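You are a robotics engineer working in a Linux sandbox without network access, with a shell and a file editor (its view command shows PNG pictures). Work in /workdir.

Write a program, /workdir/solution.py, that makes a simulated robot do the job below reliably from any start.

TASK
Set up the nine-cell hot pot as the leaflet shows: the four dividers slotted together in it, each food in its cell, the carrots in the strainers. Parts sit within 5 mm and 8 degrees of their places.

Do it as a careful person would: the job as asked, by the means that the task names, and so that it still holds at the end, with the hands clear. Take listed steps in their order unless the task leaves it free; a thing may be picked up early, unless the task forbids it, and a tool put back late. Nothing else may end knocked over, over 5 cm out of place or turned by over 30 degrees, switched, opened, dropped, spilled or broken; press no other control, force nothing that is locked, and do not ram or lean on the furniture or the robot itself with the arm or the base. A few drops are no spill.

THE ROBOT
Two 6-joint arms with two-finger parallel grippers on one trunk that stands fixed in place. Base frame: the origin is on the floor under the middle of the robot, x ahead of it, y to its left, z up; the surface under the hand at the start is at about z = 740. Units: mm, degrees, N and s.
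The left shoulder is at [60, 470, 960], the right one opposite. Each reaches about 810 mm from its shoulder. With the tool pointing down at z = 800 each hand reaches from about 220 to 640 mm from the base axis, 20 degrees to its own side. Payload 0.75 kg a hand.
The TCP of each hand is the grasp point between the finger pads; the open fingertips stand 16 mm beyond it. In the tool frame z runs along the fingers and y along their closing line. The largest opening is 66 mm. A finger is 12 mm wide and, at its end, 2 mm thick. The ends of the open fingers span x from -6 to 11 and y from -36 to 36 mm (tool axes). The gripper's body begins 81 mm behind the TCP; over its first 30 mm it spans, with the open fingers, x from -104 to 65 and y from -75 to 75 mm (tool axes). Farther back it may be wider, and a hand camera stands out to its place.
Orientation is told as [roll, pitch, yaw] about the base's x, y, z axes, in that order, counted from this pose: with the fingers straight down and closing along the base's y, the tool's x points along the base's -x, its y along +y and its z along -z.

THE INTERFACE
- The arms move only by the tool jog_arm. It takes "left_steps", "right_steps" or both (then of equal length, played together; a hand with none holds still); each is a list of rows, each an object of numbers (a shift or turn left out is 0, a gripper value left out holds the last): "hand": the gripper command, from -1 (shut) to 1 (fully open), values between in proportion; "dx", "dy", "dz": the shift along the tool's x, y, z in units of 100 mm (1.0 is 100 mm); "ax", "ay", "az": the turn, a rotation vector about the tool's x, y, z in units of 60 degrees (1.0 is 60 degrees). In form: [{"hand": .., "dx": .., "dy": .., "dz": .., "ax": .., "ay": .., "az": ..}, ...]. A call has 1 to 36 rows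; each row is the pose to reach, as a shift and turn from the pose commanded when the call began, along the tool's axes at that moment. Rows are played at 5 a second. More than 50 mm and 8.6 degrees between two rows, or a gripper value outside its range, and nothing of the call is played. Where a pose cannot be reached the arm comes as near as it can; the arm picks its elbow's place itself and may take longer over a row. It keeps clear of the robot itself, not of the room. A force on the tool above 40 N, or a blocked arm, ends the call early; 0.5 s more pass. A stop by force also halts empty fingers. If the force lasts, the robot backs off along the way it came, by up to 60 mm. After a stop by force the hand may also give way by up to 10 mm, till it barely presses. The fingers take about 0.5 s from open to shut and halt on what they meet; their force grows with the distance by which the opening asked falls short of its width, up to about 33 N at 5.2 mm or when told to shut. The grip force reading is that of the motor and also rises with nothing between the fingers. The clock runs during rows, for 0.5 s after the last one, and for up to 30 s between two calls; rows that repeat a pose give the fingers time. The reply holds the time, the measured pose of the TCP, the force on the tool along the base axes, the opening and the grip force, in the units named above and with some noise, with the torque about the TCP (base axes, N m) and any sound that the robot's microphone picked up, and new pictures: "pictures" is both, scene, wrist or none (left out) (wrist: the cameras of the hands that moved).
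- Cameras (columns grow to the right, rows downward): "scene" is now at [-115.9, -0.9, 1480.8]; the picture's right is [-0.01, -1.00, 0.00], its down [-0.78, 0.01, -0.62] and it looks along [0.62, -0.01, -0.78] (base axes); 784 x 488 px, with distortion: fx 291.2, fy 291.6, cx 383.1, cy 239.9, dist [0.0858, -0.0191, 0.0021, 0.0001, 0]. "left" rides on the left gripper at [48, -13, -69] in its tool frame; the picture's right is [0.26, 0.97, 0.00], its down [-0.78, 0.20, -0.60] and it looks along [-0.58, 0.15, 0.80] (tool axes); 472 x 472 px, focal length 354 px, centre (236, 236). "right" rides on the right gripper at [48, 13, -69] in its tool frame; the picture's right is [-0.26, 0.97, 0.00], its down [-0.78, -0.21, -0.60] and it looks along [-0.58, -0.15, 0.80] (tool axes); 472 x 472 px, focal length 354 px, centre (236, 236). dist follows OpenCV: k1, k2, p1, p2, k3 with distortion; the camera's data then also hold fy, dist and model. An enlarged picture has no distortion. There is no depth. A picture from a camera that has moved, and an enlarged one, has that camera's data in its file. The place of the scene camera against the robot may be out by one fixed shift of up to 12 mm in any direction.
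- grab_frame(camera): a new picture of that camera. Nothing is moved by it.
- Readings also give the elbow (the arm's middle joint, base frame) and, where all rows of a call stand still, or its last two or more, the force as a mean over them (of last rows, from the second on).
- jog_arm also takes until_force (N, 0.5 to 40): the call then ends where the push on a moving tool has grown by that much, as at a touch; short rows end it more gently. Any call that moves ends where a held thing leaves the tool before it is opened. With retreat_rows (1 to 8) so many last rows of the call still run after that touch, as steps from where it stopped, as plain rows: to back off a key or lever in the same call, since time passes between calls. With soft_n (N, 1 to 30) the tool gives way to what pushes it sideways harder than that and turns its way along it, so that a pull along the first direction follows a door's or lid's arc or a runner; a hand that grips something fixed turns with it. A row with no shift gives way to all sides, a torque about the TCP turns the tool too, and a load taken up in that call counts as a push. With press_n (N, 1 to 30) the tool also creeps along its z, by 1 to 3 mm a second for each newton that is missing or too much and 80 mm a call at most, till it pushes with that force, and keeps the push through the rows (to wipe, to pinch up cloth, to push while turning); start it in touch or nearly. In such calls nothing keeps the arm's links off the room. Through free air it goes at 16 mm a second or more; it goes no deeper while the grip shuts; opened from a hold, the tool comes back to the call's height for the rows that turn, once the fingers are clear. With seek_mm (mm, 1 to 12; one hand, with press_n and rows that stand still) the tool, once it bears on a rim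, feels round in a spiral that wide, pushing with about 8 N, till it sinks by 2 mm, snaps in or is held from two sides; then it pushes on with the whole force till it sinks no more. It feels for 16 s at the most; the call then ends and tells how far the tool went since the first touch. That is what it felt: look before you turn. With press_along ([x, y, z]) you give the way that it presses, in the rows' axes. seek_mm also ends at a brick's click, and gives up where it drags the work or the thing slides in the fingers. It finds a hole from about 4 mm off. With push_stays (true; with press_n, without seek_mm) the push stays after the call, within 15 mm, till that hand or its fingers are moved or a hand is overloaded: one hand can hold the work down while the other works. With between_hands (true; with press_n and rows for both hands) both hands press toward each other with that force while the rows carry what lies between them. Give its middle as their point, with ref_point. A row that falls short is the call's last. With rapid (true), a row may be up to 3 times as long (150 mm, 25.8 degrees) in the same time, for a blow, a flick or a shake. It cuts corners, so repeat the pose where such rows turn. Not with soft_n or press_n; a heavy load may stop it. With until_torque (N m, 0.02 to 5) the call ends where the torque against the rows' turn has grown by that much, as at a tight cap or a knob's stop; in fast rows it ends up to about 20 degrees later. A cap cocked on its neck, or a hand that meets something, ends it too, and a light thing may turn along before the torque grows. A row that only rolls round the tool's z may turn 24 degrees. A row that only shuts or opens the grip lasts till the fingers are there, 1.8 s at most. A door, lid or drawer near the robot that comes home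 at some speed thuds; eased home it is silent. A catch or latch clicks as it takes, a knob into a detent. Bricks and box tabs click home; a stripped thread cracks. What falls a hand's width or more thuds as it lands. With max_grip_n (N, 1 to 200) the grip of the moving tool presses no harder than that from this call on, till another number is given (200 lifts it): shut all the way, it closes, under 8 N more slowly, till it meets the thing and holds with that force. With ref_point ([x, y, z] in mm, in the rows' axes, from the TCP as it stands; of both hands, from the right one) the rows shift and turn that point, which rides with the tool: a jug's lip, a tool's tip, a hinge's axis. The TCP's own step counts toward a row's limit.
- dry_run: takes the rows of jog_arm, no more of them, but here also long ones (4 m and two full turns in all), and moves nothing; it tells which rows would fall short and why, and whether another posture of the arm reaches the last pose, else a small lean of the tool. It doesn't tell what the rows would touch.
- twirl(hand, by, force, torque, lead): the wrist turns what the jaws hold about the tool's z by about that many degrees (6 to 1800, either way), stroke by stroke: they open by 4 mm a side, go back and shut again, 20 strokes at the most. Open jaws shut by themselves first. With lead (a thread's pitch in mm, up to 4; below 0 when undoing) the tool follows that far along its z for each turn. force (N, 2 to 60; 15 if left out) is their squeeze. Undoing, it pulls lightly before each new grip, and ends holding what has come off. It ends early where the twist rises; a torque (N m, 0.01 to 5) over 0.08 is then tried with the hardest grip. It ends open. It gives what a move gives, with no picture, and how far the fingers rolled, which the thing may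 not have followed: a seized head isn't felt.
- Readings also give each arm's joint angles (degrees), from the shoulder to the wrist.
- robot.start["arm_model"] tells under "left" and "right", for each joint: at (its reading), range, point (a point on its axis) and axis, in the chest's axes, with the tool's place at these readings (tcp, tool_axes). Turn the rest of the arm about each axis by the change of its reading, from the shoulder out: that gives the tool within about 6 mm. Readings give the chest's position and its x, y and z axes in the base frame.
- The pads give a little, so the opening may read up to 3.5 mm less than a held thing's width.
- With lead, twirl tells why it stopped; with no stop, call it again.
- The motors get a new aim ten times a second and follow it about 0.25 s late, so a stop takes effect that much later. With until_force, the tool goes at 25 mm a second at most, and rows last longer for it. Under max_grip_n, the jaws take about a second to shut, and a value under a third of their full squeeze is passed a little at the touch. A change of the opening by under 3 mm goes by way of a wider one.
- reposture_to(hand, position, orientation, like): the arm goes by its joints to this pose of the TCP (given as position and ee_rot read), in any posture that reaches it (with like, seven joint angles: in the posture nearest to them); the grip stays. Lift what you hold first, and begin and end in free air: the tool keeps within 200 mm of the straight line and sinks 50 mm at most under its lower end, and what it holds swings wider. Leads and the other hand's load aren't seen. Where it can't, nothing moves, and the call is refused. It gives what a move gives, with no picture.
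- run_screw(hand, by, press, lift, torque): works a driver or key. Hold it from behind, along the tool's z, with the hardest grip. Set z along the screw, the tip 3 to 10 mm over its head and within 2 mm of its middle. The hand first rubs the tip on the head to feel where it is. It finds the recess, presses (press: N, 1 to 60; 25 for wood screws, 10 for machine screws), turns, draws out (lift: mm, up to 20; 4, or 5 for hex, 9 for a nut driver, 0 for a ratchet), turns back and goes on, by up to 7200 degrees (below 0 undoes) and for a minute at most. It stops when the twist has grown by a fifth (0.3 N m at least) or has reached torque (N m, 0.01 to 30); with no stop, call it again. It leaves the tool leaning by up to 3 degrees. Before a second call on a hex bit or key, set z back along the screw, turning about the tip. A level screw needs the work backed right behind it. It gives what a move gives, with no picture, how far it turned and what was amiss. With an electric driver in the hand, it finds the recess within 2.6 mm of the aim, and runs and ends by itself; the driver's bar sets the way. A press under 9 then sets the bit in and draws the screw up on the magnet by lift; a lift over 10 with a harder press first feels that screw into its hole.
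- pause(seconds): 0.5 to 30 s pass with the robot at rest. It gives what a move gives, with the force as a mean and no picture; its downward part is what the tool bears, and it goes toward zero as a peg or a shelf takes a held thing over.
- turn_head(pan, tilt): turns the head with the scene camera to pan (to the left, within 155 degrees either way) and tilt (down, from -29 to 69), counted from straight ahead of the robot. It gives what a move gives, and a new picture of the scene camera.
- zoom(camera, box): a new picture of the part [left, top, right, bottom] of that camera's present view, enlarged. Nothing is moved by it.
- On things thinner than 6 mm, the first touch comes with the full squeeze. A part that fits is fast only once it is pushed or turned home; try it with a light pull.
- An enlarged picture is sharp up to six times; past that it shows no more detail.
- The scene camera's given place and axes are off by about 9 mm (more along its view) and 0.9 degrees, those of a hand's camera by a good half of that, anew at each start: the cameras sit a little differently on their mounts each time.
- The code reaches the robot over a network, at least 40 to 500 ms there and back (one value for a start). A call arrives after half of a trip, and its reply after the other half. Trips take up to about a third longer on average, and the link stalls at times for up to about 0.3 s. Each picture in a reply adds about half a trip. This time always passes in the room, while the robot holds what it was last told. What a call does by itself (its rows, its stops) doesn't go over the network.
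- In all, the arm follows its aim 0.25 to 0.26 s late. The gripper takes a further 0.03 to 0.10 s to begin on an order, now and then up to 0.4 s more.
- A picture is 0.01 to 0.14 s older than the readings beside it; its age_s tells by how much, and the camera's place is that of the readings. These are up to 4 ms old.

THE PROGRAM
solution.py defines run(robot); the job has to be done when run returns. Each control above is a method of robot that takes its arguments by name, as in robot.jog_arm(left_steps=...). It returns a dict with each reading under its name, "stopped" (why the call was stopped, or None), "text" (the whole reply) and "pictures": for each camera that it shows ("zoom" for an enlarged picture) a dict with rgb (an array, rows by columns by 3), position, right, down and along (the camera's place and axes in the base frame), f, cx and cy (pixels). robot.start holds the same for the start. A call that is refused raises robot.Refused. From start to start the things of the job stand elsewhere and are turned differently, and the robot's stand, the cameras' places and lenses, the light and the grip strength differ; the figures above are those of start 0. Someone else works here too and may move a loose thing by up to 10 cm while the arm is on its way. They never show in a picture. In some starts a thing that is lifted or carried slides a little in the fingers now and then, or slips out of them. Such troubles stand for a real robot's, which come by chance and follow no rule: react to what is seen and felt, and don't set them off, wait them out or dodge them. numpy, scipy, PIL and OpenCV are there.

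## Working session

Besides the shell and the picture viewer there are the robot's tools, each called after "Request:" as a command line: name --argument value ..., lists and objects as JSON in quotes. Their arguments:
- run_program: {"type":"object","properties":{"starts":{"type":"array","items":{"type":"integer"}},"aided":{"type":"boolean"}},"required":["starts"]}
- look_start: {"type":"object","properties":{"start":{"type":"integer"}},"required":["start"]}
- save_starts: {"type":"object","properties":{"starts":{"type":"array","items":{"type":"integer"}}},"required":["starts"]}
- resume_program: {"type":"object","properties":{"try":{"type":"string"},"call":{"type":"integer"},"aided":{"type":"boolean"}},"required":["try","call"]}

Start 0 reads:
t: 0.0
left_position: [285.3, 44.2, 1044.2]
left_ee_rot: [1.2, 0.7, -0.3]
left_wrist_force: [-0.7, 0.5, 0.1]
left_torque: [0.0, -0.01, -0.01]
left_gripper_width: 66.0
left_grasp_force: 0.1
left_joint angles: [62.1, 27.2, 0.0, 54.3, 0.0, 99.9, 61.7]
left_elbow: [149.5, 302.4, 1199.6]
right_position: [416.5, -337.3, 1063.4]
right_ee_rot: [-0.3, 1.1, 0.1]
right_wrist_force: [0.6, -0.5, -0.4]
right_torque: [-0.04, -0.02, 0.01]
right_gripper_width: 66.0
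right_grasp_force: 0.0
right_joint angles: [20.3, 4.8, 0.0, 83.4, 0.1, 92.9, 20.2]
right_elbow: [139.1, -440.5, 1253.4]
chest position: [0.1, 0.0, 960.0]
chest axes: [[1.0, 0.0, 0.0], [0.0, 1.0, 0.0], [0.0, 0.0, 1.0]]
head pan, tilt: [-0.6, 51.5]
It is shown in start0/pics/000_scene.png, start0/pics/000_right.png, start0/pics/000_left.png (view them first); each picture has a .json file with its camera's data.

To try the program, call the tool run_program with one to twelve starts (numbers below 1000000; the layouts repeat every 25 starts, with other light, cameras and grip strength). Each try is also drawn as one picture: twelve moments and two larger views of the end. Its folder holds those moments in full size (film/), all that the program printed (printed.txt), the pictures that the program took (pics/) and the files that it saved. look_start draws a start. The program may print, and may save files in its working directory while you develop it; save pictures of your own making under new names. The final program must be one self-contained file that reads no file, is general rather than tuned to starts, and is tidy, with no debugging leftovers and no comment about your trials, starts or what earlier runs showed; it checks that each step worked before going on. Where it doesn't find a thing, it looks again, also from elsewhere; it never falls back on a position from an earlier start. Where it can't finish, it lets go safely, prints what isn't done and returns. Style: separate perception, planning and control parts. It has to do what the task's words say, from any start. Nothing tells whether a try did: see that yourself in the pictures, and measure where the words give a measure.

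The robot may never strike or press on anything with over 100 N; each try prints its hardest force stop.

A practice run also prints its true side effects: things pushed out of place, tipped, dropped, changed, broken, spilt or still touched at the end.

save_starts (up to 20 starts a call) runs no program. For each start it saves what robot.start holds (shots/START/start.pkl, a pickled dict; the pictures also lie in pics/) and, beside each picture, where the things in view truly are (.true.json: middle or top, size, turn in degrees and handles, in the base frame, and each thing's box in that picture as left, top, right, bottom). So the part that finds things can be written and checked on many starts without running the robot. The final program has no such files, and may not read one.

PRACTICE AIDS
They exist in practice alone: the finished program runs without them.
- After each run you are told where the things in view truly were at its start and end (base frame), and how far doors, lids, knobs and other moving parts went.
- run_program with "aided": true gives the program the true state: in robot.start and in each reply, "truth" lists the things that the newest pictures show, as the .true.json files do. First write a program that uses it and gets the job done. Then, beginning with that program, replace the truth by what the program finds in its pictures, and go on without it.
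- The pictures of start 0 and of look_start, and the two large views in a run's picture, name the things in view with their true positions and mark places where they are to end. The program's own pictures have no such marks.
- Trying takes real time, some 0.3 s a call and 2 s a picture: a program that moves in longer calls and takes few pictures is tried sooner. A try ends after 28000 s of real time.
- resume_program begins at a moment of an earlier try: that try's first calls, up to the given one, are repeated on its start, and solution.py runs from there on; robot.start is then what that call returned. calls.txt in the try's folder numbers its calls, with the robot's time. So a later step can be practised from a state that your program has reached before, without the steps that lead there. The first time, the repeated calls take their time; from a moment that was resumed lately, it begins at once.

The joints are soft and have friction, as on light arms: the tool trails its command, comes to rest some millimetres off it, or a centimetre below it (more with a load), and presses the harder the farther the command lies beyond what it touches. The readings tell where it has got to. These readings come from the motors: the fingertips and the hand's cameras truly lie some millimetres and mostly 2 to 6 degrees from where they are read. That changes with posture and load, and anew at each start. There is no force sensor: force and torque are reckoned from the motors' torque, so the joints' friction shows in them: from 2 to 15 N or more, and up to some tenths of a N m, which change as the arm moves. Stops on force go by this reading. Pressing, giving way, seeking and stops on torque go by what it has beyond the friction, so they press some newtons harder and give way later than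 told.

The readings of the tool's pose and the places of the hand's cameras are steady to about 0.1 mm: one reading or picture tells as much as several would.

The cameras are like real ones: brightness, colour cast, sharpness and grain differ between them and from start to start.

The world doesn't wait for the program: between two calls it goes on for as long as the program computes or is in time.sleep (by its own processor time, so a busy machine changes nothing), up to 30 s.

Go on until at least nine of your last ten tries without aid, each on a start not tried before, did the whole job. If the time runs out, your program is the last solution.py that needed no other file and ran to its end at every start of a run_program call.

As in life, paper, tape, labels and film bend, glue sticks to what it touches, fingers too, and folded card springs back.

```bash
cd /workdir; ls -laR . | head -60; nproc; free -g; python3 -c "import cv2, scipy, numpy, sys; print(cv2.__version__, scipy.__version__, numpy.__version__, sys.version)"
```

```text
.:
total 16
drwxr-xr-x  4 agent agent 4096 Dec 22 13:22 .
drwxr-xr-x 22 root  root  4096 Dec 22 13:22 ..
drwxr-xr-x  2 agent agent 4096 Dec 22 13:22 pics
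drwxr-xr-x  3 agent agent 4096 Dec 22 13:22 start0

./pics:
total 8
drwxr-xr-x 2 agent agent 4096 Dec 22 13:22 .
drwxr-xr-x 4 agent agent 4096 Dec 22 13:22 ..

./start0:
total 12
drwxr-xr-x 3 agent agent 4096 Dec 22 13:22 .
drwxr-xr-x 4 agent agent 4096 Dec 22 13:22 ..
drwxr-xr-x 2 agent agent 4096 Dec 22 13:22 pics

./start0/pics:
total 976
drwxr-xr-x 2 agent agent   4096 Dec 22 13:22 .
drwxr-xr-x 3 agent agent   4096 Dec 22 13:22 ..
-rw-r--r-- 1 agent agent    194 Jan  1  1970 000_left.json
-rw-r--r-- 1 agent agent 275620 Jan  1  1970 000_left.png
-rw-r--r-- 1 agent agent    199 Jan  1  1970 000_right.json
-rw-r--r-- 1 agent agent 250109 Jan  1  1970 000_right.png
-rw-r--r-- 1 agent agent    274 Jan  1  1970 000_scene.json
-rw-r--r-- 1 agent agent 442590 Jan  1  1970 000_scene.png
2
               total        used        free      shared  buff/cache   available
Mem:               3           0           3           0           0           3
Swap:              0           0           0
4.12.0 1.16.1 2.3.5 3.13.15 (main, Aug  5 2026, 12:25:43) [GCC 15.3.0]
```

View /workdir/start0/pics/000_scene.png

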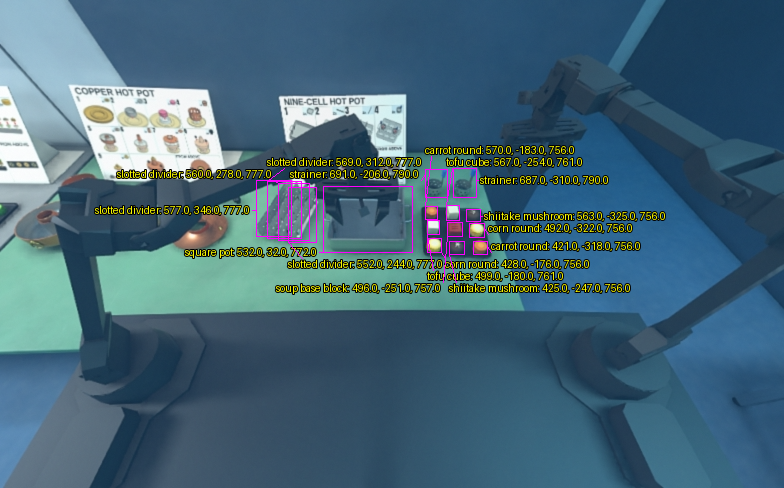

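View /workdir/start0/pics/000_right.png

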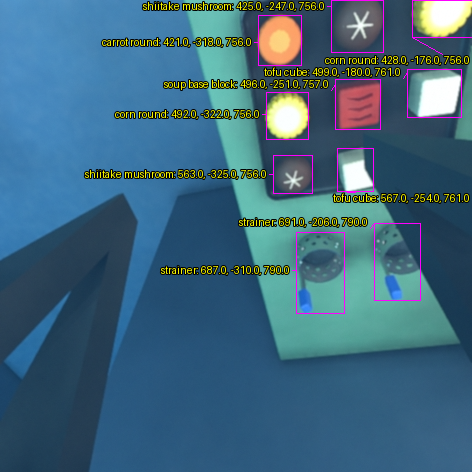

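View /workdir/start0/pics/000_left.png

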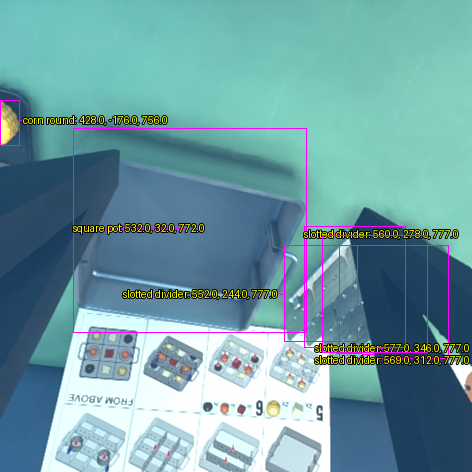

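Request:
save_starts --starts '[0,1,2,3,4,5,6,7,8,9,10,11,12]'

```text
shots/0: start.pkl, pics/000_scene.true.json, pics/000_right.true.json, pics/000_left.true.json
shots/1: start.pkl, pics/000_scene.true.json, pics/000_right.true.json, pics/000_left.true.json
shots/2: start.pkl, pics/000_scene.true.json, pics/000_right.true.json, pics/000_left.true.json
shots/3: start.pkl, pics/000_scene.true.json, pics/000_right.true.json, pics/000_left.true.json
shots/4: start.pkl, pics/000_scene.true.json, pics/000_right.true.json, pics/000_left.true.json
shots/5: start.pkl, pics/000_scene.true.json, pics/000_right.true.json, pics/000_left.true.json
shots/6: start.pkl, pics/000_scene.true.json, pics/000_right.true.json, pics/000_left.true.json
shots/7: start.pkl, pics/000_scene.true.json, pics/000_right.true.json, pics/000_left.true.json
shots/8: start.pkl, pics/000_scene.true.json, pics/000_right.true.json, pics/000_left.true.json
shots/9: start.pkl, pics/000_scene.true.json, pics/000_right.true.json, pics/000_left.true.json
shots/10: start.pkl, pics/000_scene.true.json, pics/000_right.true.json, pics/000_left.true.json
shots/11: start.pkl, pics/000_scene.true.json, pics/000_right.true.json, pics/000_left.true.json
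shots/12: start.pkl, pics/000_scene.true.json, pics/000_right.true.json, pics/000_left.true.json
```

```bash
cd /workdir; cat start0/pics/*.json; ls -R shots | head -40
```

```text
{"position": [238.3, 30.3, 1113.7], "right": [-0.2509, 0.9677, 0.0239], "down": [0.7831, 0.1885, 0.5926], "along": [0.569, 0.1673, -0.8051], "f": 353.6, "cx": 236.0, "cy": 236.0, "age_s": 0.036}{"position": [370.4, -324.3, 1134.0], "right": [0.2531, 0.9674, -0.0095], "down": [0.7869, -0.2001, 0.5837], "along": [0.5628, -0.1552, -0.8119], "f": 353.6, "cx": 236.0, "cy": 236.0, "age_s": 0.054}{"position": [-115.9, -0.9, 1480.8], "right": [-0.0101, -0.9999, 0.0], "down": [-0.7821, 0.0079, -0.6231], "along": [0.623, -0.0063, -0.7822], "f": 291.2, "cx": 383.1, "cy": 239.9, "fy": 291.6, "dist": [0.0858, -0.0191, 0.0021, 0.0001, 0], "model": "radial", "age_s": 0.044}shots:
0
1
10
11
12
2
3
4
5
6
7
8
9

shots/0:
pics
start.pkl

shots/0/pics:
000_left.json
000_left.png
000_left.true.json
000_right.json
000_right.png
000_right.true.json
000_scene.json
000_scene.png
000_scene.true.json

shots/1:
pics
start.pkl

shots/1/pics:
000_left.json
000_left.png
000_left.true.json
000_right.json
000_right.png
```

```bash
cd /workdir; cat shots/0/pics/000_scene.true.json; echo; python3 -c "
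import pickle,pprint
d=pickle.load(open('shots/0/start.pkl','rb'))
for k,v in d.items():
    if k=='pictures':
        for c,p in v.items(): print(c,{a:(b if a!='rgb' else b.shape) for a,b in p.items()})
    else: print(k,':',v)
"
```

```text
{"time_s": 0.0, "things": [{"name": "square pot", "centre": [532.0, 32.0, 772.0], "size": [291.0, 234.0, 64.0], "yaw": -91.0, "tilt": 0, "foot_top_z": [740.0, 804.0], "box": [323, 186, 412, 252]}, {"name": "slotted divider", "centre": [577.0, 346.0, 777.0], "size": [225.0, 2.0, 54.0], "yaw": -13.0, "tilt": 0, "foot_top_z": [750.0, 804.0], "box": [256, 180, 291, 236]}, {"name": "slotted divider", "centre": [560.0, 278.0, 777.0], "size": [225.0, 2.0, 54.0], "yaw": -13.0, "tilt": 0, "foot_top_z": [750.0, 804.0], "box": [278, 183, 309, 240]}, {"name": "slotted divider", "centre": [569.0, 312.0, 777.0], "size": [225.0, 2.0, 54.0], "yaw": -13.0, "tilt": 180, "foot_top_z": [750.0, 804.0], "box": [267, 181, 301, 238]}, {"name": "slotted divider", "centre": [552.0, 244.0, 777.0], "size": [225.0, 2.0, 54.0], "yaw": -13.0, "tilt": 180, "foot_top_z": [750.0, 804.0], "box": [288, 187, 316, 242]}, {"name": "strainer", "centre": [691.0, -206.0, 790.0], "size": [64.0, 59.0, 100.0], "yaw": -84.0, "tilt": 0, "foot_top_z": [740.0, 840.0], "box": [425, 169, 447, 197]}, {"name": "strainer", "centre": [687.0, -310.0, 790.0], "size": [64.0, 59.0, 100.0], "yaw": -66.0, "tilt": 0, "foot_top_z": [740.0, 840.0], "box": [453, 168, 476, 197]}, {"name": "corn round", "centre": [428.0, -176.0, 756.0], "size": [43.0, 43.0, 25.0], "yaw": -101.0, "tilt": 0, "foot_top_z": [744.0, 769.0], "box": [427, 238, 441, 252]}, {"name": "corn round", "centre": [492.0, -322.0, 756.0], "size": [43.0, 43.0, 25.0], "yaw": -91.0, "tilt": 0, "foot_top_z": [744.0, 769.0], "box": [469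, 223, 484, 237]}, {"name": "tofu cube", "centre": [499.0, -180.0, 761.0], "size": [34.0, 34.0, 34.0], "yaw": -95.0, "tilt": 0, "foot_top_z": [744.0, 778.0], "box": [427, 220, 439, 234]}, {"name": "tofu cube", "centre": [567.0, -254.0, 761.0], "size": [34.0, 34.0, 34.0], "yaw": -87.0, "tilt": 0, "foot_top_z": [744.0, 778.0], "box": [446, 205, 459, 220]}, {"name": "shiitake mushroom", "centre": [425.0, -247.0, 756.0], "size": [45.0, 45.0, 24.0], "yaw": -99.0, "tilt": 0, "foot_top_z": [744.0, 768.0], "box": [449, 241, 464, 254]}, {"name": "shiitake mushroom", "centre": [563.0, -325.0, 756.0], "size": [45.0, 45.0, 24.0], "yaw": -85.0, "tilt": 0, "foot_top_z": [744.0, 768.0], "box": [466, 209, 480, 221]}, {"name": "carrot round", "centre": [421.0, -318.0, 756.0], "size": [39.0, 39.0, 24.0], "yaw": -97.0, "tilt": 0, "foot_top_z": [744.0, 768.0], "box": [473, 241, 487, 254]}, {"name": "carrot round", "centre": [570.0, -183.0, 756.0], "size": [39.0, 39.0, 24.0], "yaw": -89.0, "tilt": 0, "foot_top_z": [744.0, 768.0], "box": [425, 206, 437, 219]}, {"name": "soup base block", "centre": [496.0, -251.0, 757.0], "size": [40.0, 40.0, 26.0], "yaw": -93.0, "tilt": 0, "foot_top_z": [744.0, 770.0], "box": [447, 222, 462, 236]}]}
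stopped : None
text : t: 0.0
left_position: [285.3, 44.2, 1044.2]
left_ee_rot: [1.2, 0.7, -0.3]
left_wrist_force: [-0.7, 0.5, 0.1]
left_torque: [0.0, -0.01, -0.01]
left_gripper_width: 66.0
left_grasp_force: 0.1
left_joint angles: [62.1, 27.2, 0.0, 54.3, 0.0, 99.9, 61.7]
left_elbow: [149.5, 302.4, 1199.6]
right_position: [416.5, -337.3, 1063.4]
right_ee_rot: [-0.3, 1.1, 0.1]
right_wrist_force: [0.6, -0.5, -0.4]
right_torque: [-0.04, -0.02, 0.01]
right_gripper_width: 66.0
right_grasp_force: 0.0
right_joint angles: [20.3, 4.8, 0.0, 83.4, 0.1, 92.9, 20.2]
right_elbow: [139.1, -440.5, 1253.4]
chest position: [0.1, 0.0, 960.0]
chest axes: [[1.0, 0.0, 0.0], [0.0, 1.0, 0.0], [0.0, 0.0, 1.0]]
head pan, tilt: [-0.6, 51.5]
t : 0.0
left_position : [285.3, 44.2, 1044.2]
left_ee_rot : [1.2, 0.7, -0.3]
left_wrist_force : [-0.7, 0.5, 0.1]
left_torque : [0.0, -0.01, -0.01]
left_gripper_width : 66.0
left_grasp_force : 0.1
left_joint angles : [62.1, 27.2, 0.0, 54.3, 0.0, 99.9, 61.7]
left_elbow : [149.5, 302.4, 1199.6]
right_position : [416.5, -337.3, 1063.4]
right_ee_rot : [-0.3, 1.1, 0.1]
right_wrist_force : [0.6, -0.5, -0.4]
right_torque : [-0.04, -0.02, 0.01]
right_gripper_width : 66.0
right_grasp_force : 0.0
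right_joint angles : [20.3, 4.8, 0.0, 83.4, 0.1, 92.9, 20.2]
right_elbow : [139.1, -440.5, 1253.4]
chest position : [0.1, 0.0, 960.0]
chest axes : [[1.0, 0.0, 0.0], [0.0, 1.0, 0.0], [0.0, 0.0, 1.0]]
head pan, tilt : [-0.6, 51.5]
scene {'position': array([-1.1590e+02, -9.0000e-01,  1.4808e+03]), 'right': array([-0.0101, -0.9999,  0.    ]), 'down': array([-0.7821,  0.0079, -0.6231]), 'along': array([ 0.623 , -0.0063, -0.7822]), 'f': 291.2, 'cx': 383.1, 'cy': 239.9, 'fy': 291.6, 'dist': array([ 0.0858, -0.0191,  0.0021,  0.0001,  0.    ]), 'model': 'radial', 'age_s': 0.044, 'rgb': (488, 784, 3)}
right {'position': array([ 370.4, -324.3, 1134. ]), 'right': array([ 0.2531,  0.9674, -0.0095]), 'down': array([ 0.7869, -0.2001,  0.5837]), 'along': array([ 0.5628, -0.1552, -0.8119]), 'f': 353.6, 'cx': 236.0, 'cy': 236.0, 'age_s': 0.054, 'rgb': (472, 472, 3)}
left {'position': array([ 238.3,   30.3, 1113.7]), 'right': array([-0.2509,  0.9677,  0.0239]), 'down': array([0.7831, 0.1885, 0.5926]), 'along': array([ 0.569 ,  0.1673, -0.8051]), 'f': 353.6, 'cx': 236.0, 'cy': 236.0, 'age_s': 0.036, 'rgb': (472, 472, 3)}
arm_model : {'left': {'at': [62.11, 27.2, 0.0, 54.31, 0.05, 99.94, 61.73], 'range': [[-175.0, 175.0], [-104.0, 70.0], [0.0, 0.0], [2.0, 178.0], [-175.0, 175.0], [-105.0, 126.0], [-175.0, 175.0]], 'point': [[60.0, 470.0, -48.1], [60.0, 470.0, 0.0], [60.0, 470.0, 0.0], [148.9, 302.0, 239.6], [241.5, 127.2, 269.1], [287.7, 39.8, 283.9], [286.4, 42.1, 179.2]], 'axis': [[0.0, 0.0, -1.0], [0.8838, 0.4679, 0.0], [0.0, 0.0, 0.0], [0.8838, 0.4679, 0.0], [-0.4627, 0.8741, -0.1477], [0.8839, 0.4677, -0.0008], [0.0125, -0.0219, 0.9997]], 'slides': [False, False, False, False, False, False, False], 'tcp': [285.3, 44.1, 84.2], 'tool_axes': [[-0.9999, 0.0057, 0.0119], [0.006, 0.9997, 0.0218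], [-0.0117, 0.0218, -0.9997]]}, 'right': {'at': [20.34, 4.82, 0.0, 83.42, 0.12, 92.92, 20.17], 'range': [[-175.0, 175.0], [-104.0, 70.0], [0.0, 0.0], [2.0, 178.0], [-175.0, 175.0], [-105.0, 126.0], [-175.0, 175.0]], 'point': [[60.0, -470.0, -48.0], [60.0, -470.0, 0.0], [60.0, -470.0, 0.0], [139.3, -440.6, 293.9], [326.7, -371.2, 300.1], [420.4, -336.4, 303.1], [418.4, -337.0, 198.4]], 'axis': [[0.0, 0.0, 1.0], [-0.3475, 0.9377, 0.0], [0.0, 0.0, 0.0], [-0.3475, 0.9377, 0.0], [0.9372, 0.3473, 0.0307], [-0.3476, 0.9377, 0.002], [-0.0197, -0.0051, -0.9998]], 'slides': [False, False, False, False, False, False, False], 'tcp': [416.6, -337.4, 103.4], 'tool_axes': [[-0.9998, -0.0021, 0.0189], [-0.0022, 1.0, -0.0051], [-0.0189, -0.0051, -0.9998]]}}
```

Request:
save_starts --starts '[13,14,15,16,17,18,19,20,21,22,23,24]'

```text
shots/13: start.pkl, pics/000_scene.true.json, pics/000_right.true.json, pics/000_left.true.json
shots/14: start.pkl, pics/000_scene.true.json, pics/000_right.true.json, pics/000_left.true.json
shots/15: start.pkl, pics/000_scene.true.json, pics/000_right.true.json, pics/000_left.true.json
shots/16: start.pkl, pics/000_scene.true.json, pics/000_right.true.json, pics/000_left.true.json
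shots/17: start.pkl, pics/000_scene.true.json, pics/000_right.true.json, pics/000_left.true.json
shots/18: start.pkl, pics/000_scene.true.json, pics/000_right.true.json, pics/000_left.true.json
shots/19: start.pkl, pics/000_scene.true.json, pics/000_right.true.json, pics/000_left.true.json
shots/20: start.pkl, pics/000_scene.true.json, pics/000_right.true.json, pics/000_left.true.json
shots/21: start.pkl, pics/000_scene.true.json, pics/000_right.true.json, pics/000_left.true.json
shots/22: start.pkl, pics/000_scene.true.json, pics/000_right.true.json, pics/000_left.true.json
shots/23: start.pkl, pics/000_scene.true.json, pics/000_right.true.json, pics/000_left.true.json
shots/24: start.pkl, pics/000_scene.true.json, pics/000_right.true.json, pics/000_left.true.json
```

Request:
look_start --start 1

```text
t: 0.0
left_position: [339.0, 100.3, 1010.5]
left_ee_rot: [1.0, 0.8, -0.2]
left_wrist_force: [0.6, -0.1, 0.7]
left_torque: [0.05, -0.02, 0.01]
left_gripper_width: 65.6
left_grasp_force: 0.0
left_joint angles: [52.9, 22.0, 0.0, 69.1, 0.1, 90.2, 52.7]
left_elbow: [158.8, 334.7, 1213.9]
right_position: [306.1, -177.4, 1085.7]
right_ee_rot: [-0.9, 0.6, 0.2]
right_wrist_force: [0.8, 0.6, 0.2]
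right_torque: [-0.01, 0.03, 0.0]
right_gripper_width: 66.0
right_grasp_force: 0.1
right_joint angles: [50.0, 5.4, 0.0, 78.4, -0.1, 97.3, 49.7]
right_elbow: [116.6, -403.1, 1251.3]
chest position: [0.2, 0.2, 960.1]
chest axes: [[1.0, 0.0, 0.0], [0.0, 1.0, 0.0], [0.0, 0.0, 1.0]]
head pan, tilt: [12.2, 56.7]
pictures: runs/003_start1/pics/000_scene.png, runs/003_start1/pics/000_right.png, runs/003_start1/pics/000_left.png
```

```bash
cd /workdir; python3 -c "
import json,pickle
for s in range(25):
    T={}
    t=json.load(open(f'shots/{s}/pics/000_scene.true.json'))['things']
    d=pickle.load(open(f'shots/{s}/start.pkl','rb'))
    print('==',s,d['left_position'],d['right_position'],d['head pan, tilt'],d['chest position'], len(t))
    for x in t:
        if x['name'] in('square pot','slotted divider','strainer','soup base block'): print('  ',x['name'],x['centre'],x['size'],x['yaw'],x['tilt'],x['foot_top_z'])
"
python3 -c "
from PIL import Image
for k in range(0,25,6):
    W=Image.new('RGB',(784*2,488*3))
    for i,s in enumerate(range(k,min(25,k+6))):
        W.paste(Image.open(f'/workdir/shots/{s}/pics/000_scene.png'),(784*(i%2),488*(i//2)))
    W.save(f'/workdir/pics/scenes{k}.png')
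"
```

```text
== 0 [285.3, 44.2, 1044.2] [416.5, -337.3, 1063.4] [-0.6, 51.5] [0.1, 0.0, 960.0] 16
   square pot [532.0, 32.0, 772.0] [291.0, 234.0, 64.0] -91.0 0 [740.0, 804.0]
   slotted divider [577.0, 346.0, 777.0] [225.0, 2.0, 54.0] -13.0 0 [750.0, 804.0]
   slotted divider [560.0, 278.0, 777.0] [225.0, 2.0, 54.0] -13.0 0 [750.0, 804.0]
   slotted divider [569.0, 312.0, 777.0] [225.0, 2.0, 54.0] -13.0 180 [750.0, 804.0]
   slotted divider [552.0, 244.0, 777.0] [225.0, 2.0, 54.0] -13.0 180 [750.0, 804.0]
   strainer [691.0, -206.0, 790.0] [64.0, 59.0, 100.0] -84.0 0 [740.0, 840.0]
   strainer [687.0, -310.0, 790.0] [64.0, 59.0, 100.0] -66.0 0 [740.0, 840.0]
   soup base block [496.0, -251.0, 757.0] [40.0, 40.0, 26.0] -93.0 0 [744.0, 770.0]
== 1 [339.0, 100.3, 1010.5] [306.1, -177.4, 1085.7] [12.2, 56.7] [0.2, 0.2, 960.1] 16
   square pot [573.0, 27.0, 772.0] [291.0, 234.0, 64.0] -85.0 0 [740.0, 804.0]
   slotted divider [518.0, 352.0, 777.0] [225.0, 2.0, 54.0] 28.0 0 [750.0, 804.0]
   slotted divider [551.0, 290.0, 777.0] [225.0, 2.0, 54.0] 28.0 0 [750.0, 804.0]
   slotted divider [535.0, 321.0, 777.0] [225.0, 2.0, 54.0] 28.0 180 [750.0, 804.0]
   slotted divider [568.0, 260.0, 777.0] [225.0, 2.0, 54.0] 28.0 180 [750.0, 804.0]
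   strainer [671.0, -199.0, 790.0] [64.0, 59.0, 100.0] -94.0 0 [740.0, 840.0]
   strainer [674.0, -336.0, 790.0] [64.0, 59.0, 100.0] -63.0 0 [740.0, 840.0]
   soup base block [489.0, -261.0, 757.0] [40.0, 40.0, 26.0] -93.0 0 [744.0, 770.0]
== 2 [340.0, 95.9, 1014.9] [354.4, -221.6, 1068.9] [1.8, 54.0] [0.1, -0.0, 959.9] 16
   square pot [534.0, 21.0, 772.0] [291.0, 234.0, 64.0] -90.0 0 [740.0, 804.0]
   slotted divider [517.0, 349.0, 777.0] [225.0, 2.0, 54.0] -26.0 0 [750.0, 804.0]
   slotted divider [487.0, 285.0, 777.0] [225.0, 2.0, 54.0] -26.0 0 [750.0, 804.0]
   slotted divider [502.0, 317.0, 777.0] [225.0, 2.0, 54.0] -26.0 180 [750.0, 804.0]
   slotted divider [472.0, 254.0, 777.0] [225.0, 2.0, 54.0] -26.0 180 [750.0, 804.0]
   strainer [701.0, -202.0, 790.0] [64.0, 59.0, 100.0] -103.0 0 [740.0, 840.0]
   strainer [703.0, -319.0, 790.0] [64.0, 59.0, 100.0] -96.0 0 [740.0, 840.0]
   soup base block [531.0, -250.0, 757.0] [40.0, 40.0, 26.0] -90.0 0 [744.0, 770.0]
== 3 [348.2, 53.8, 958.1] [304.4, -180.5, 1068.5] [-16.0, 56.6] [0.0, 0.1, 960.0] 16
   square pot [529.0, 23.0, 772.0] [291.0, 234.0, 64.0] -85.0 0 [740.0, 804.0]
   slotted divider [560.0, 338.0, 777.0] [225.0, 2.0, 54.0] -1.0 0 [750.0, 804.0]
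   slotted divider [559.0, 268.0, 777.0] [225.0, 2.0, 54.0] -1.0 0 [750.0, 804.0]
   slotted divider [559.0, 303.0, 777.0] [225.0, 2.0, 54.0] -1.0 180 [750.0, 804.0]
   slotted divider [558.0, 233.0, 777.0] [225.0, 2.0, 54.0] -1.0 180 [750.0, 804.0]
   strainer [731.0, -190.0, 790.0] [64.0, 59.0, 100.0] -104.0 0 [740.0, 840.0]
   strainer [658.0, -331.0, 790.0] [64.0, 59.0, 100.0] -99.0 0 [740.0, 840.0]
   soup base block [488.0, -271.0, 757.0] [40.0, 40.0, 26.0] -87.0 0 [744.0, 770.0]
== 4 [345.7, 67.0, 958.2] [395.9, -317.2, 1011.6] [-8.8, 57.6] [0.2, -0.1, 960.0] 16
   square pot [539.0, 28.0, 772.0] [291.0, 234.0, 64.0] -90.0 0 [740.0, 804.0]
   slotted divider [591.0, 344.0, 777.0] [225.0, 2.0, 54.0] -6.0 0 [750.0, 804.0]
   slotted divider [584.0, 274.0, 777.0] [225.0, 2.0, 54.0] -6.0 0 [750.0, 804.0]
   slotted divider [588.0, 309.0, 777.0] [225.0, 2.0, 54.0] -6.0 180 [750.0, 804.0]
   slotted divider [581.0, 239.0, 777.0] [225.0, 2.0, 54.0] -6.0 180 [750.0, 804.0]
   strainer [699.0, -195.0, 790.0] [64.0, 59.0, 100.0] -87.0 0 [740.0, 840.0]
   strainer [693.0, -320.0, 790.0] [64.0, 59.0, 100.0] -87.0 0 [740.0, 840.0]
   soup base block [490.0, -261.0, 757.0] [40.0, 40.0, 26.0] -92.0 0 [744.0, 770.0]
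== 5 [279.7, 75.3, 1060.1] [347.3, -284.3, 1015.6] [-7.5, 49.8] [0.2, 0.1, 959.8] 16
   square pot [514.0, 22.0, 772.0] [291.0, 234.0, 64.0] -93.0 0 [740.0, 804.0]
   slotted divider [550.0, 346.0, 777.0] [225.0, 2.0, 54.0] -13.0 0 [750.0, 804.0]
   slotted divider [534.0, 277.0, 777.0] [225.0, 2.0, 54.0] -13.0 0 [750.0, 804.0]
   slotted divider [542.0, 312.0, 777.0] [225.0, 2.0, 54.0] -13.0 180 [750.0, 804.0]
   slotted divider [527.0, 243.0, 777.0] [225.0, 2.0, 54.0] -13.0 180 [750.0, 804.0]
   strainer [713.0, -197.0, 790.0] [64.0, 59.0, 100.0] -84.0 0 [740.0, 840.0]
   strainer [727.0, -312.0, 790.0] [64.0, 59.0, 100.0] -61.0 0 [740.0, 840.0]
   soup base block [503.0, -255.0, 757.0] [40.0, 40.0, 26.0] -89.0 0 [744.0, 770.0]
== 6 [348.3, 58.4, 994.0] [360.6, -292.1, 1069.4] [11.7, 39.3] [0.0, -0.1, 960.1] 16
   square pot [540.0, 21.0, 772.0] [291.0, 234.0, 64.0] -89.0 0 [740.0, 804.0]
   slotted divider [409.0, 335.0, 777.0] [225.0, 2.0, 54.0] 25.0 0 [750.0, 804.0]
   slotted divider [439.0, 271.0, 777.0] [225.0, 2.0, 54.0] 25.0 0 [750.0, 804.0]
   slotted divider [424.0, 303.0, 777.0] [225.0, 2.0, 54.0] 25.0 180 [750.0, 804.0]
   slotted divider [454.0, 240.0, 777.0] [225.0, 2.0, 54.0] 25.0 180 [750.0, 804.0]
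   strainer [712.0, -203.0, 790.0] [64.0, 59.0, 100.0] -64.0 0 [740.0, 840.0]
   strainer [734.0, -302.0, 790.0] [64.0, 59.0, 100.0] -89.0 0 [740.0, 840.0]
   soup base block [522.0, -274.0, 757.0] [40.0, 40.0, 26.0] -91.0 0 [744.0, 770.0]
== 7 [397.7, 126.1, 958.5] [330.5, -256.8, 1087.9] [-7.1, 45.8] [-0.0, -0.1, 959.9] 16
   square pot [539.0, 27.0, 772.0] [291.0, 234.0, 64.0] -89.0 0 [740.0, 804.0]
   slotted divider [541.0, 326.0, 777.0] [225.0, 2.0, 54.0] -14.0 0 [750.0, 804.0]
   slotted divider [524.0, 258.0, 777.0] [225.0, 2.0, 54.0] -14.0 0 [750.0, 804.0]
   slotted divider [532.0, 292.0, 777.0] [225.0, 2.0, 54.0] -14.0 180 [750.0, 804.0]
   slotted divider [515.0, 224.0, 777.0] [225.0, 2.0, 54.0] -14.0 180 [750.0, 804.0]
   strainer [693.0, -208.0, 790.0] [64.0, 59.0, 100.0] -72.0 0 [740.0, 840.0]
   strainer [669.0, -343.0, 790.0] [64.0, 59.0, 100.0] -93.0 0 [740.0, 840.0]
   soup base block [489.0, -261.0, 757.0] [40.0, 40.0, 26.0] -92.0 0 [744.0, 770.0]
== 8 [398.9, 122.1, 958.9] [403.4, -223.8, 1011.4] [-5.3, 38.5] [-0.1, -0.1, 960.0] 16
   square pot [535.0, 33.0, 772.0] [291.0, 234.0, 64.0] -88.0 0 [740.0, 804.0]
   slotted divider [537.0, 349.0, 777.0] [225.0, 2.0, 54.0] 5.0 0 [750.0, 804.0]
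   slotted divider [543.0, 279.0, 777.0] [225.0, 2.0, 54.0] 5.0 0 [750.0, 804.0]
   slotted divider [540.0, 314.0, 777.0] [225.0, 2.0, 54.0] 5.0 180 [750.0, 804.0]
   slotted divider [546.0, 245.0, 777.0] [225.0, 2.0, 54.0] 5.0 180 [750.0, 804.0]
   strainer [714.0, -199.0, 790.0] [64.0, 59.0, 100.0] -64.0 0 [740.0, 840.0]
   strainer [742.0, -295.0, 790.0] [64.0, 59.0, 100.0] -104.0 0 [740.0, 840.0]
   soup base block [522.0, -266.0, 757.0] [40.0, 40.0, 26.0] -93.0 0 [744.0, 770.0]
== 9 [340.7, 93.6, 1024.0] [384.5, -245.2, 983.7] [-5.2, 50.1] [0.1, -0.1, 960.2] 16
   square pot [542.0, 32.0, 772.0] [291.0, 234.0, 64.0] -92.0 0 [740.0, 804.0]
   slotted divider [567.0, 352.0, 777.0] [225.0, 2.0, 54.0] -19.0 0 [750.0, 804.0]
   slotted divider [545.0, 286.0, 777.0] [225.0, 2.0, 54.0] -19.0 0 [750.0, 804.0]
   slotted divider [556.0, 319.0, 777.0] [225.0, 2.0, 54.0] -19.0 180 [750.0, 804.0]
   slotted divider [533.0, 253.0, 777.0] [225.0, 2.0, 54.0] -19.0 180 [750.0, 804.0]
   strainer [700.0, -202.0, 790.0] [64.0, 59.0, 100.0] -80.0 0 [740.0, 840.0]
   strainer [720.0, -289.0, 790.0] [64.0, 59.0, 100.0] -92.0 0 [740.0, 840.0]
   soup base block [530.0, -239.0, 757.0] [40.0, 40.0, 26.0] -91.0 0 [744.0, 770.0]
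== 10 [341.6, 88.9, 1031.2] [367.7, -260.1, 1020.4] [-12.0, 53.5] [-0.0, 0.1, 960.1] 16
   square pot [568.0, 24.0, 772.0] [291.0, 234.0, 64.0] -86.0 0 [740.0, 804.0]
   slotted divider [541.0, 353.0, 777.0] [225.0, 2.0, 54.0] 26.0 0 [750.0, 804.0]
   slotted divider [571.0, 290.0, 777.0] [225.0, 2.0, 54.0] 26.0 0 [750.0, 804.0]
   slotted divider [556.0, 321.0, 777.0] [225.0, 2.0, 54.0] 26.0 180 [750.0, 804.0]
   slotted divider [586.0, 258.0, 777.0] [225.0, 2.0, 54.0] 26.0 180 [750.0, 804.0]
   strainer [700.0, -208.0, 790.0] [64.0, 59.0, 100.0] -84.0 0 [740.0, 840.0]
   strainer [720.0, -315.0, 790.0] [64.0, 59.0, 100.0] -93.0 0 [740.0, 840.0]
   soup base block [450.0, -254.0, 757.0] [40.0, 40.0, 26.0] -91.0 0 [744.0, 770.0]
== 11 [277.8, 79.7, 1067.8] [342.0, -240.1, 1080.6] [-9.3, 44.1] [-0.0, 0.0, 959.9] 16
   square pot [581.0, 26.0, 772.0] [291.0, 234.0, 64.0] -94.0 0 [740.0, 804.0]
   slotted divider [511.0, 350.0, 777.0] [225.0, 2.0, 54.0] 30.0 0 [750.0, 804.0]
   slotted divider [547.0, 290.0, 777.0] [225.0, 2.0, 54.0] 30.0 0 [750.0, 804.0]
   slotted divider [529.0, 320.0, 777.0] [225.0, 2.0, 54.0] 30.0 180 [750.0, 804.0]
   slotted divider [564.0, 260.0, 777.0] [225.0, 2.0, 54.0] 30.0 180 [750.0, 804.0]
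   strainer [699.0, -211.0, 790.0] [64.0, 59.0, 100.0] -100.0 0 [740.0, 840.0]
   strainer [690.0, -337.0, 790.0] [64.0, 59.0, 100.0] -98.0 0 [740.0, 840.0]
   soup base block [505.0, -254.0, 757.0] [40.0, 40.0, 26.0] -89.0 0 [744.0, 770.0]
== 12 [338.1, 103.6, 1029.5] [388.8, -271.6, 1018.3] [-0.1, 39.5] [0.2, 0.1, 960.0] 16
   square pot [536.0, 17.0, 772.0] [291.0, 234.0, 64.0] -88.0 0 [740.0, 804.0]
   slotted divider [575.0, 333.0, 777.0] [225.0, 2.0, 54.0] 3.0 0 [750.0, 804.0]
   slotted divider [579.0, 263.0, 777.0] [225.0, 2.0, 54.0] 3.0 0 [750.0, 804.0]
   slotted divider [577.0, 298.0, 777.0] [225.0, 2.0, 54.0] 3.0 180 [750.0, 804.0]
   slotted divider [581.0, 228.0, 777.0] [225.0, 2.0, 54.0] 3.0 180 [750.0, 804.0]
   strainer [713.0, -210.0, 790.0] [64.0, 59.0, 100.0] -101.0 0 [740.0, 840.0]
   strainer [732.0, -298.0, 790.0] [64.0, 59.0, 100.0] -95.0 0 [740.0, 840.0]
   soup base block [513.0, -262.0, 757.0] [40.0, 40.0, 26.0] -86.0 0 [744.0, 770.0]
== 13 [349.1, 48.4, 958.0] [308.3, -174.1, 1086.1] [11.5, 56.1] [0.1, -0.0, 960.0] 16
   square pot [542.0, 22.0, 772.0] [291.0, 234.0, 64.0] -89.0 0 [740.0, 804.0]
   slotted divider [493.0, 347.0, 777.0] [225.0, 2.0, 54.0] 20.0 0 [750.0, 804.0]
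   slotted divider [517.0, 281.0, 777.0] [225.0, 2.0, 54.0] 20.0 0 [750.0, 804.0]
   slotted divider [505.0, 314.0, 777.0] [225.0, 2.0, 54.0] 20.0 180 [750.0, 804.0]
   slotted divider [529.0, 248.0, 777.0] [225.0, 2.0, 54.0] 20.0 180 [750.0, 804.0]
   strainer [729.0, -175.0, 790.0] [64.0, 59.0, 100.0] -87.0 0 [740.0, 840.0]
   strainer [687.0, -320.0, 790.0] [64.0, 59.0, 100.0] -73.0 0 [740.0, 840.0]
   soup base block [489.0, -260.0, 757.0] [40.0, 40.0, 26.0] -88.0 0 [744.0, 770.0]
== 14 [335.4, 112.7, 1007.6] [310.5, -169.6, 1052.6] [6.8, 35.4] [-0.1, -0.1, 959.9] 16
   square pot [540.0, 19.0, 772.0] [291.0, 234.0, 64.0] -89.0 0 [740.0, 804.0]
   slotted divider [530.0, 328.0, 777.0] [225.0, 2.0, 54.0] 12.0 0 [750.0, 804.0]
   slotted divider [544.0, 259.0, 777.0] [225.0, 2.0, 54.0] 12.0 0 [750.0, 804.0]
   slotted divider [537.0, 293.0, 777.0] [225.0, 2.0, 54.0] 12.0 180 [750.0, 804.0]
   slotted divider [551.0, 225.0, 777.0] [225.0, 2.0, 54.0] 12.0 180 [750.0, 804.0]
   strainer [713.0, -191.0, 790.0] [64.0, 59.0, 100.0] -101.0 0 [740.0, 840.0]
   strainer [711.0, -298.0, 790.0] [64.0, 59.0, 100.0] -76.0 0 [740.0, 840.0]
   soup base block [519.0, -253.0, 757.0] [40.0, 40.0, 26.0] -90.0 0 [744.0, 770.0]
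== 15 [347.1, 61.4, 1008.0] [428.5, -270.2, 1006.3] [13.7, 49.8] [-0.0, 0.1, 959.8] 16
   square pot [520.0, 23.0, 772.0] [291.0, 234.0, 64.0] -91.0 0 [740.0, 804.0]
   slotted divider [576.0, 338.0, 777.0] [225.0, 2.0, 54.0] -30.0 0 [750.0, 804.0]
   slotted divider [541.0, 277.0, 777.0] [225.0, 2.0, 54.0] -30.0 0 [750.0, 804.0]
   slotted divider [558.0, 308.0, 777.0] [225.0, 2.0, 54.0] -30.0 180 [750.0, 804.0]
   slotted divider [524.0, 247.0, 777.0] [225.0, 2.0, 54.0] -30.0 180 [750.0, 804.0]
   strainer [752.0, -208.0, 790.0] [64.0, 59.0, 100.0] -65.0 0 [740.0, 840.0]
   strainer [701.0, -325.0, 790.0] [64.0, 59.0, 100.0] -71.0 0 [740.0, 840.0]
   soup base block [505.0, -274.0, 757.0] [40.0, 40.0, 26.0] -90.0 0 [744.0, 770.0]
== 16 [348.6, 53.2, 1013.1] [355.8, -218.6, 1001.5] [13.7, 46.8] [0.1, -0.0, 959.9] 16
   square pot [584.0, 19.0, 772.0] [291.0, 234.0, 64.0] -93.0 0 [740.0, 804.0]
   slotted divider [513.0, 340.0, 777.0] [225.0, 2.0, 54.0] 12.0 0 [750.0, 804.0]
   slotted divider [527.0, 271.0, 777.0] [225.0, 2.0, 54.0] 12.0 0 [750.0, 804.0]
   slotted divider [520.0, 306.0, 777.0] [225.0, 2.0, 54.0] 12.0 180 [750.0, 804.0]
   slotted divider [534.0, 237.0, 777.0] [225.0, 2.0, 54.0] 12.0 180 [750.0, 804.0]
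   strainer [713.0, -194.0, 790.0] [64.0, 59.0, 100.0] -104.0 0 [740.0, 840.0]
   strainer [685.0, -350.0, 790.0] [64.0, 59.0, 100.0] -89.0 0 [740.0, 840.0]
   soup base block [530.0, -256.0, 757.0] [40.0, 40.0, 26.0] -92.0 0 [744.0, 770.0]
== 17 [345.5, 73.5, 990.1] [345.7, -277.4, 1028.2] [6.1, 52.4] [0.0, -0.1, 960.0] 16
   square pot [564.0, 22.0, 772.0] [291.0, 234.0, 64.0] -89.0 0 [740.0, 804.0]
   slotted divider [548.0, 319.0, 777.0] [225.0, 2.0, 54.0] -8.0 0 [750.0, 804.0]
   slotted divider [538.0, 250.0, 777.0] [225.0, 2.0, 54.0] -8.0 0 [750.0, 804.0]
   slotted divider [543.0, 284.0, 777.0] [225.0, 2.0, 54.0] -8.0 180 [750.0, 804.0]
   slotted divider [533.0, 215.0, 777.0] [225.0, 2.0, 54.0] -8.0 180 [750.0, 804.0]
   strainer [699.0, -207.0, 790.0] [64.0, 59.0, 100.0] -89.0 0 [740.0, 840.0]
   strainer [711.0, -339.0, 790.0] [64.0, 59.0, 100.0] -105.0 0 [740.0, 840.0]
   soup base block [517.0, -265.0, 757.0] [40.0, 40.0, 26.0] -96.0 0 [744.0, 770.0]
== 18 [349.9, 39.8, 957.8] [438.3, -303.8, 993.1] [-11.0, 44.5] [0.1, 0.0, 960.1] 16
   square pot [539.0, 15.0, 772.0] [291.0, 234.0, 64.0] -89.0 0 [740.0, 804.0]
   slotted divider [476.0, 348.0, 777.0] [225.0, 2.0, 54.0] 2.0 0 [750.0, 804.0]
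   slotted divider [478.0, 278.0, 777.0] [225.0, 2.0, 54.0] 2.0 0 [750.0, 804.0]
   slotted divider [477.0, 313.0, 777.0] [225.0, 2.0, 54.0] 2.0 180 [750.0, 804.0]
   slotted divider [479.0, 243.0, 777.0] [225.0, 2.0, 54.0] 2.0 180 [750.0, 804.0]
   strainer [748.0, -214.0, 790.0] [64.0, 59.0, 100.0] -75.0 0 [740.0, 840.0]
   strainer [687.0, -330.0, 790.0] [64.0, 59.0, 100.0] -84.0 0 [740.0, 840.0]
   soup base block [528.0, -264.0, 757.0] [40.0, 40.0, 26.0] -92.0 0 [744.0, 770.0]
== 19 [349.0, 46.3, 958.0] [331.7, -254.8, 1089.4] [1.2, 55.5] [0.1, 0.1, 959.9] 16
   square pot [546.0, 20.0, 772.0] [291.0, 234.0, 64.0] -89.0 0 [740.0, 804.0]
   slotted divider [573.0, 363.0, 777.0] [225.0, 2.0, 54.0] -7.0 0 [750.0, 804.0]
   slotted divider [564.0, 293.0, 777.0] [225.0, 2.0, 54.0] -7.0 0 [750.0, 804.0]
   slotted divider [568.0, 328.0, 777.0] [225.0, 2.0, 54.0] -7.0 180 [750.0, 804.0]
   slotted divider [560.0, 258.0, 777.0] [225.0, 2.0, 54.0] -7.0 180 [750.0, 804.0]
   strainer [734.0, -205.0, 790.0] [64.0, 59.0, 100.0] -106.0 0 [740.0, 840.0]
   strainer [719.0, -334.0, 790.0] [64.0, 59.0, 100.0] -126.0 0 [740.0, 840.0]
   soup base block [517.0, -262.0, 757.0] [40.0, 40.0, 26.0] -94.0 0 [744.0, 770.0]
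== 20 [350.0, 43.7, 981.2] [382.0, -309.2, 1029.7] [9.4, 54.1] [-0.1, 0.0, 959.9] 16
   square pot [525.0, 21.0, 772.0] [291.0, 234.0, 64.0] -92.0 0 [740.0, 804.0]
   slotted divider [577.0, 329.0, 777.0] [225.0, 2.0, 54.0] -16.0 0 [750.0, 804.0]
   slotted divider [557.0, 262.0, 777.0] [225.0, 2.0, 54.0] -16.0 0 [750.0, 804.0]
   slotted divider [567.0, 295.0, 777.0] [225.0, 2.0, 54.0] -16.0 180 [750.0, 804.0]
   slotted divider [548.0, 228.0, 777.0] [225.0, 2.0, 54.0] -16.0 180 [750.0, 804.0]
   strainer [717.0, -215.0, 790.0] [64.0, 59.0, 100.0] -76.0 0 [740.0, 840.0]
   strainer [692.0, -319.0, 790.0] [64.0, 59.0, 100.0] -95.0 0 [740.0, 840.0]
   soup base block [491.0, -259.0, 757.0] [40.0, 40.0, 26.0] -86.0 0 [744.0, 770.0]
== 21 [286.2, 38.3, 1049.4] [372.0, -249.8, 1015.1] [-10.9, 51.6] [-0.2, 0.0, 960.0] 16
   square pot [573.0, 34.0, 772.0] [291.0, 234.0, 64.0] -90.0 0 [740.0, 804.0]
   slotted divider [517.0, 356.0, 777.0] [225.0, 2.0, 54.0] -12.0 0 [750.0, 804.0]
   slotted divider [502.0, 288.0, 777.0] [225.0, 2.0, 54.0] -12.0 0 [750.0, 804.0]
   slotted divider [510.0, 322.0, 777.0] [225.0, 2.0, 54.0] -12.0 180 [750.0, 804.0]
   slotted divider [495.0, 253.0, 777.0] [225.0, 2.0, 54.0] -12.0 180 [750.0, 804.0]
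   strainer [685.0, -204.0, 790.0] [64.0, 59.0, 100.0] -102.0 0 [740.0, 840.0]
   strainer [708.0, -324.0, 790.0] [64.0, 59.0, 100.0] -101.0 0 [740.0, 840.0]
   soup base block [513.0, -262.0, 757.0] [40.0, 40.0, 26.0] -96.0 0 [744.0, 770.0]
== 22 [286.1, 36.5, 1034.3] [407.8, -249.9, 1016.0] [0.7, 39.4] [-0.0, -0.0, 959.8] 16
   square pot [546.0, 25.0, 772.0] [291.0, 234.0, 64.0] -90.0 0 [740.0, 804.0]
   slotted divider [492.0, 341.0, 777.0] [225.0, 2.0, 54.0] 11.0 0 [750.0, 804.0]
   slotted divider [505.0, 273.0, 777.0] [225.0, 2.0, 54.0] 11.0 0 [750.0, 804.0]
   slotted divider [499.0, 307.0, 777.0] [225.0, 2.0, 54.0] 11.0 180 [750.0, 804.0]
   slotted divider [512.0, 238.0, 777.0] [225.0, 2.0, 54.0] 11.0 180 [750.0, 804.0]
   strainer [621.0, -200.0, 790.0] [64.0, 59.0, 100.0] -80.0 0 [740.0, 840.0]
   strainer [668.0, -336.0, 790.0] [64.0, 59.0, 100.0] -112.0 0 [740.0, 840.0]
   soup base block [457.0, -261.0, 757.0] [40.0, 40.0, 26.0] -92.0 0 [744.0, 770.0]
== 23 [343.0, 80.9, 1024.9] [423.7, -299.5, 996.8] [-8.3, 57.1] [0.0, 0.1, 959.9] 16
   square pot [572.0, 27.0, 772.0] [291.0, 234.0, 64.0] -84.0 0 [740.0, 804.0]
   slotted divider [521.0, 359.0, 777.0] [225.0, 2.0, 54.0] -8.0 0 [750.0, 804.0]
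   slotted divider [512.0, 290.0, 777.0] [225.0, 2.0, 54.0] -8.0 0 [750.0, 804.0]
   slotted divider [516.0, 325.0, 777.0] [225.0, 2.0, 54.0] -8.0 180 [750.0, 804.0]
   slotted divider [507.0, 255.0, 777.0] [225.0, 2.0, 54.0] -8.0 180 [750.0, 804.0]
   strainer [674.0, -196.0, 790.0] [64.0, 59.0, 100.0] -95.0 0 [740.0, 840.0]
   strainer [703.0, -288.0, 790.0] [64.0, 59.0, 100.0] -106.0 0 [740.0, 840.0]
   soup base block [505.0, -267.0, 757.0] [40.0, 40.0, 26.0] -85.0 0 [744.0, 770.0]
== 24 [366.8, 663.6, 1043.6] [367.9, -300.5, 1034.6] [5.4, 58.9] [-0.1, -0.1, 960.0] 16
   square pot [571.0, 26.0, 772.0] [291.0, 234.0, 64.0] -88.0 0 [740.0, 804.0]
   slotted divider [592.0, 329.0, 777.0] [225.0, 2.0, 54.0] -6.0 0 [750.0, 804.0]
   slotted divider [585.0, 260.0, 777.0] [225.0, 2.0, 54.0] -6.0 0 [750.0, 804.0]
   slotted divider [588.0, 294.0, 777.0] [225.0, 2.0, 54.0] -6.0 180 [750.0, 804.0]
   slotted divider [581.0, 225.0, 777.0] [225.0, 2.0, 54.0] -6.0 180 [750.0, 804.0]
   strainer [648.0, -181.0, 790.0] [64.0, 59.0, 100.0] -68.0 0 [740.0, 840.0]
   strainer [673.0, -301.0, 790.0] [64.0, 59.0, 100.0] -122.0 0 [740.0, 840.0]
   soup base block [472.0, -258.0, 757.0] [40.0, 40.0, 26.0] -86.0 0 [744.0, 770.0]
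```

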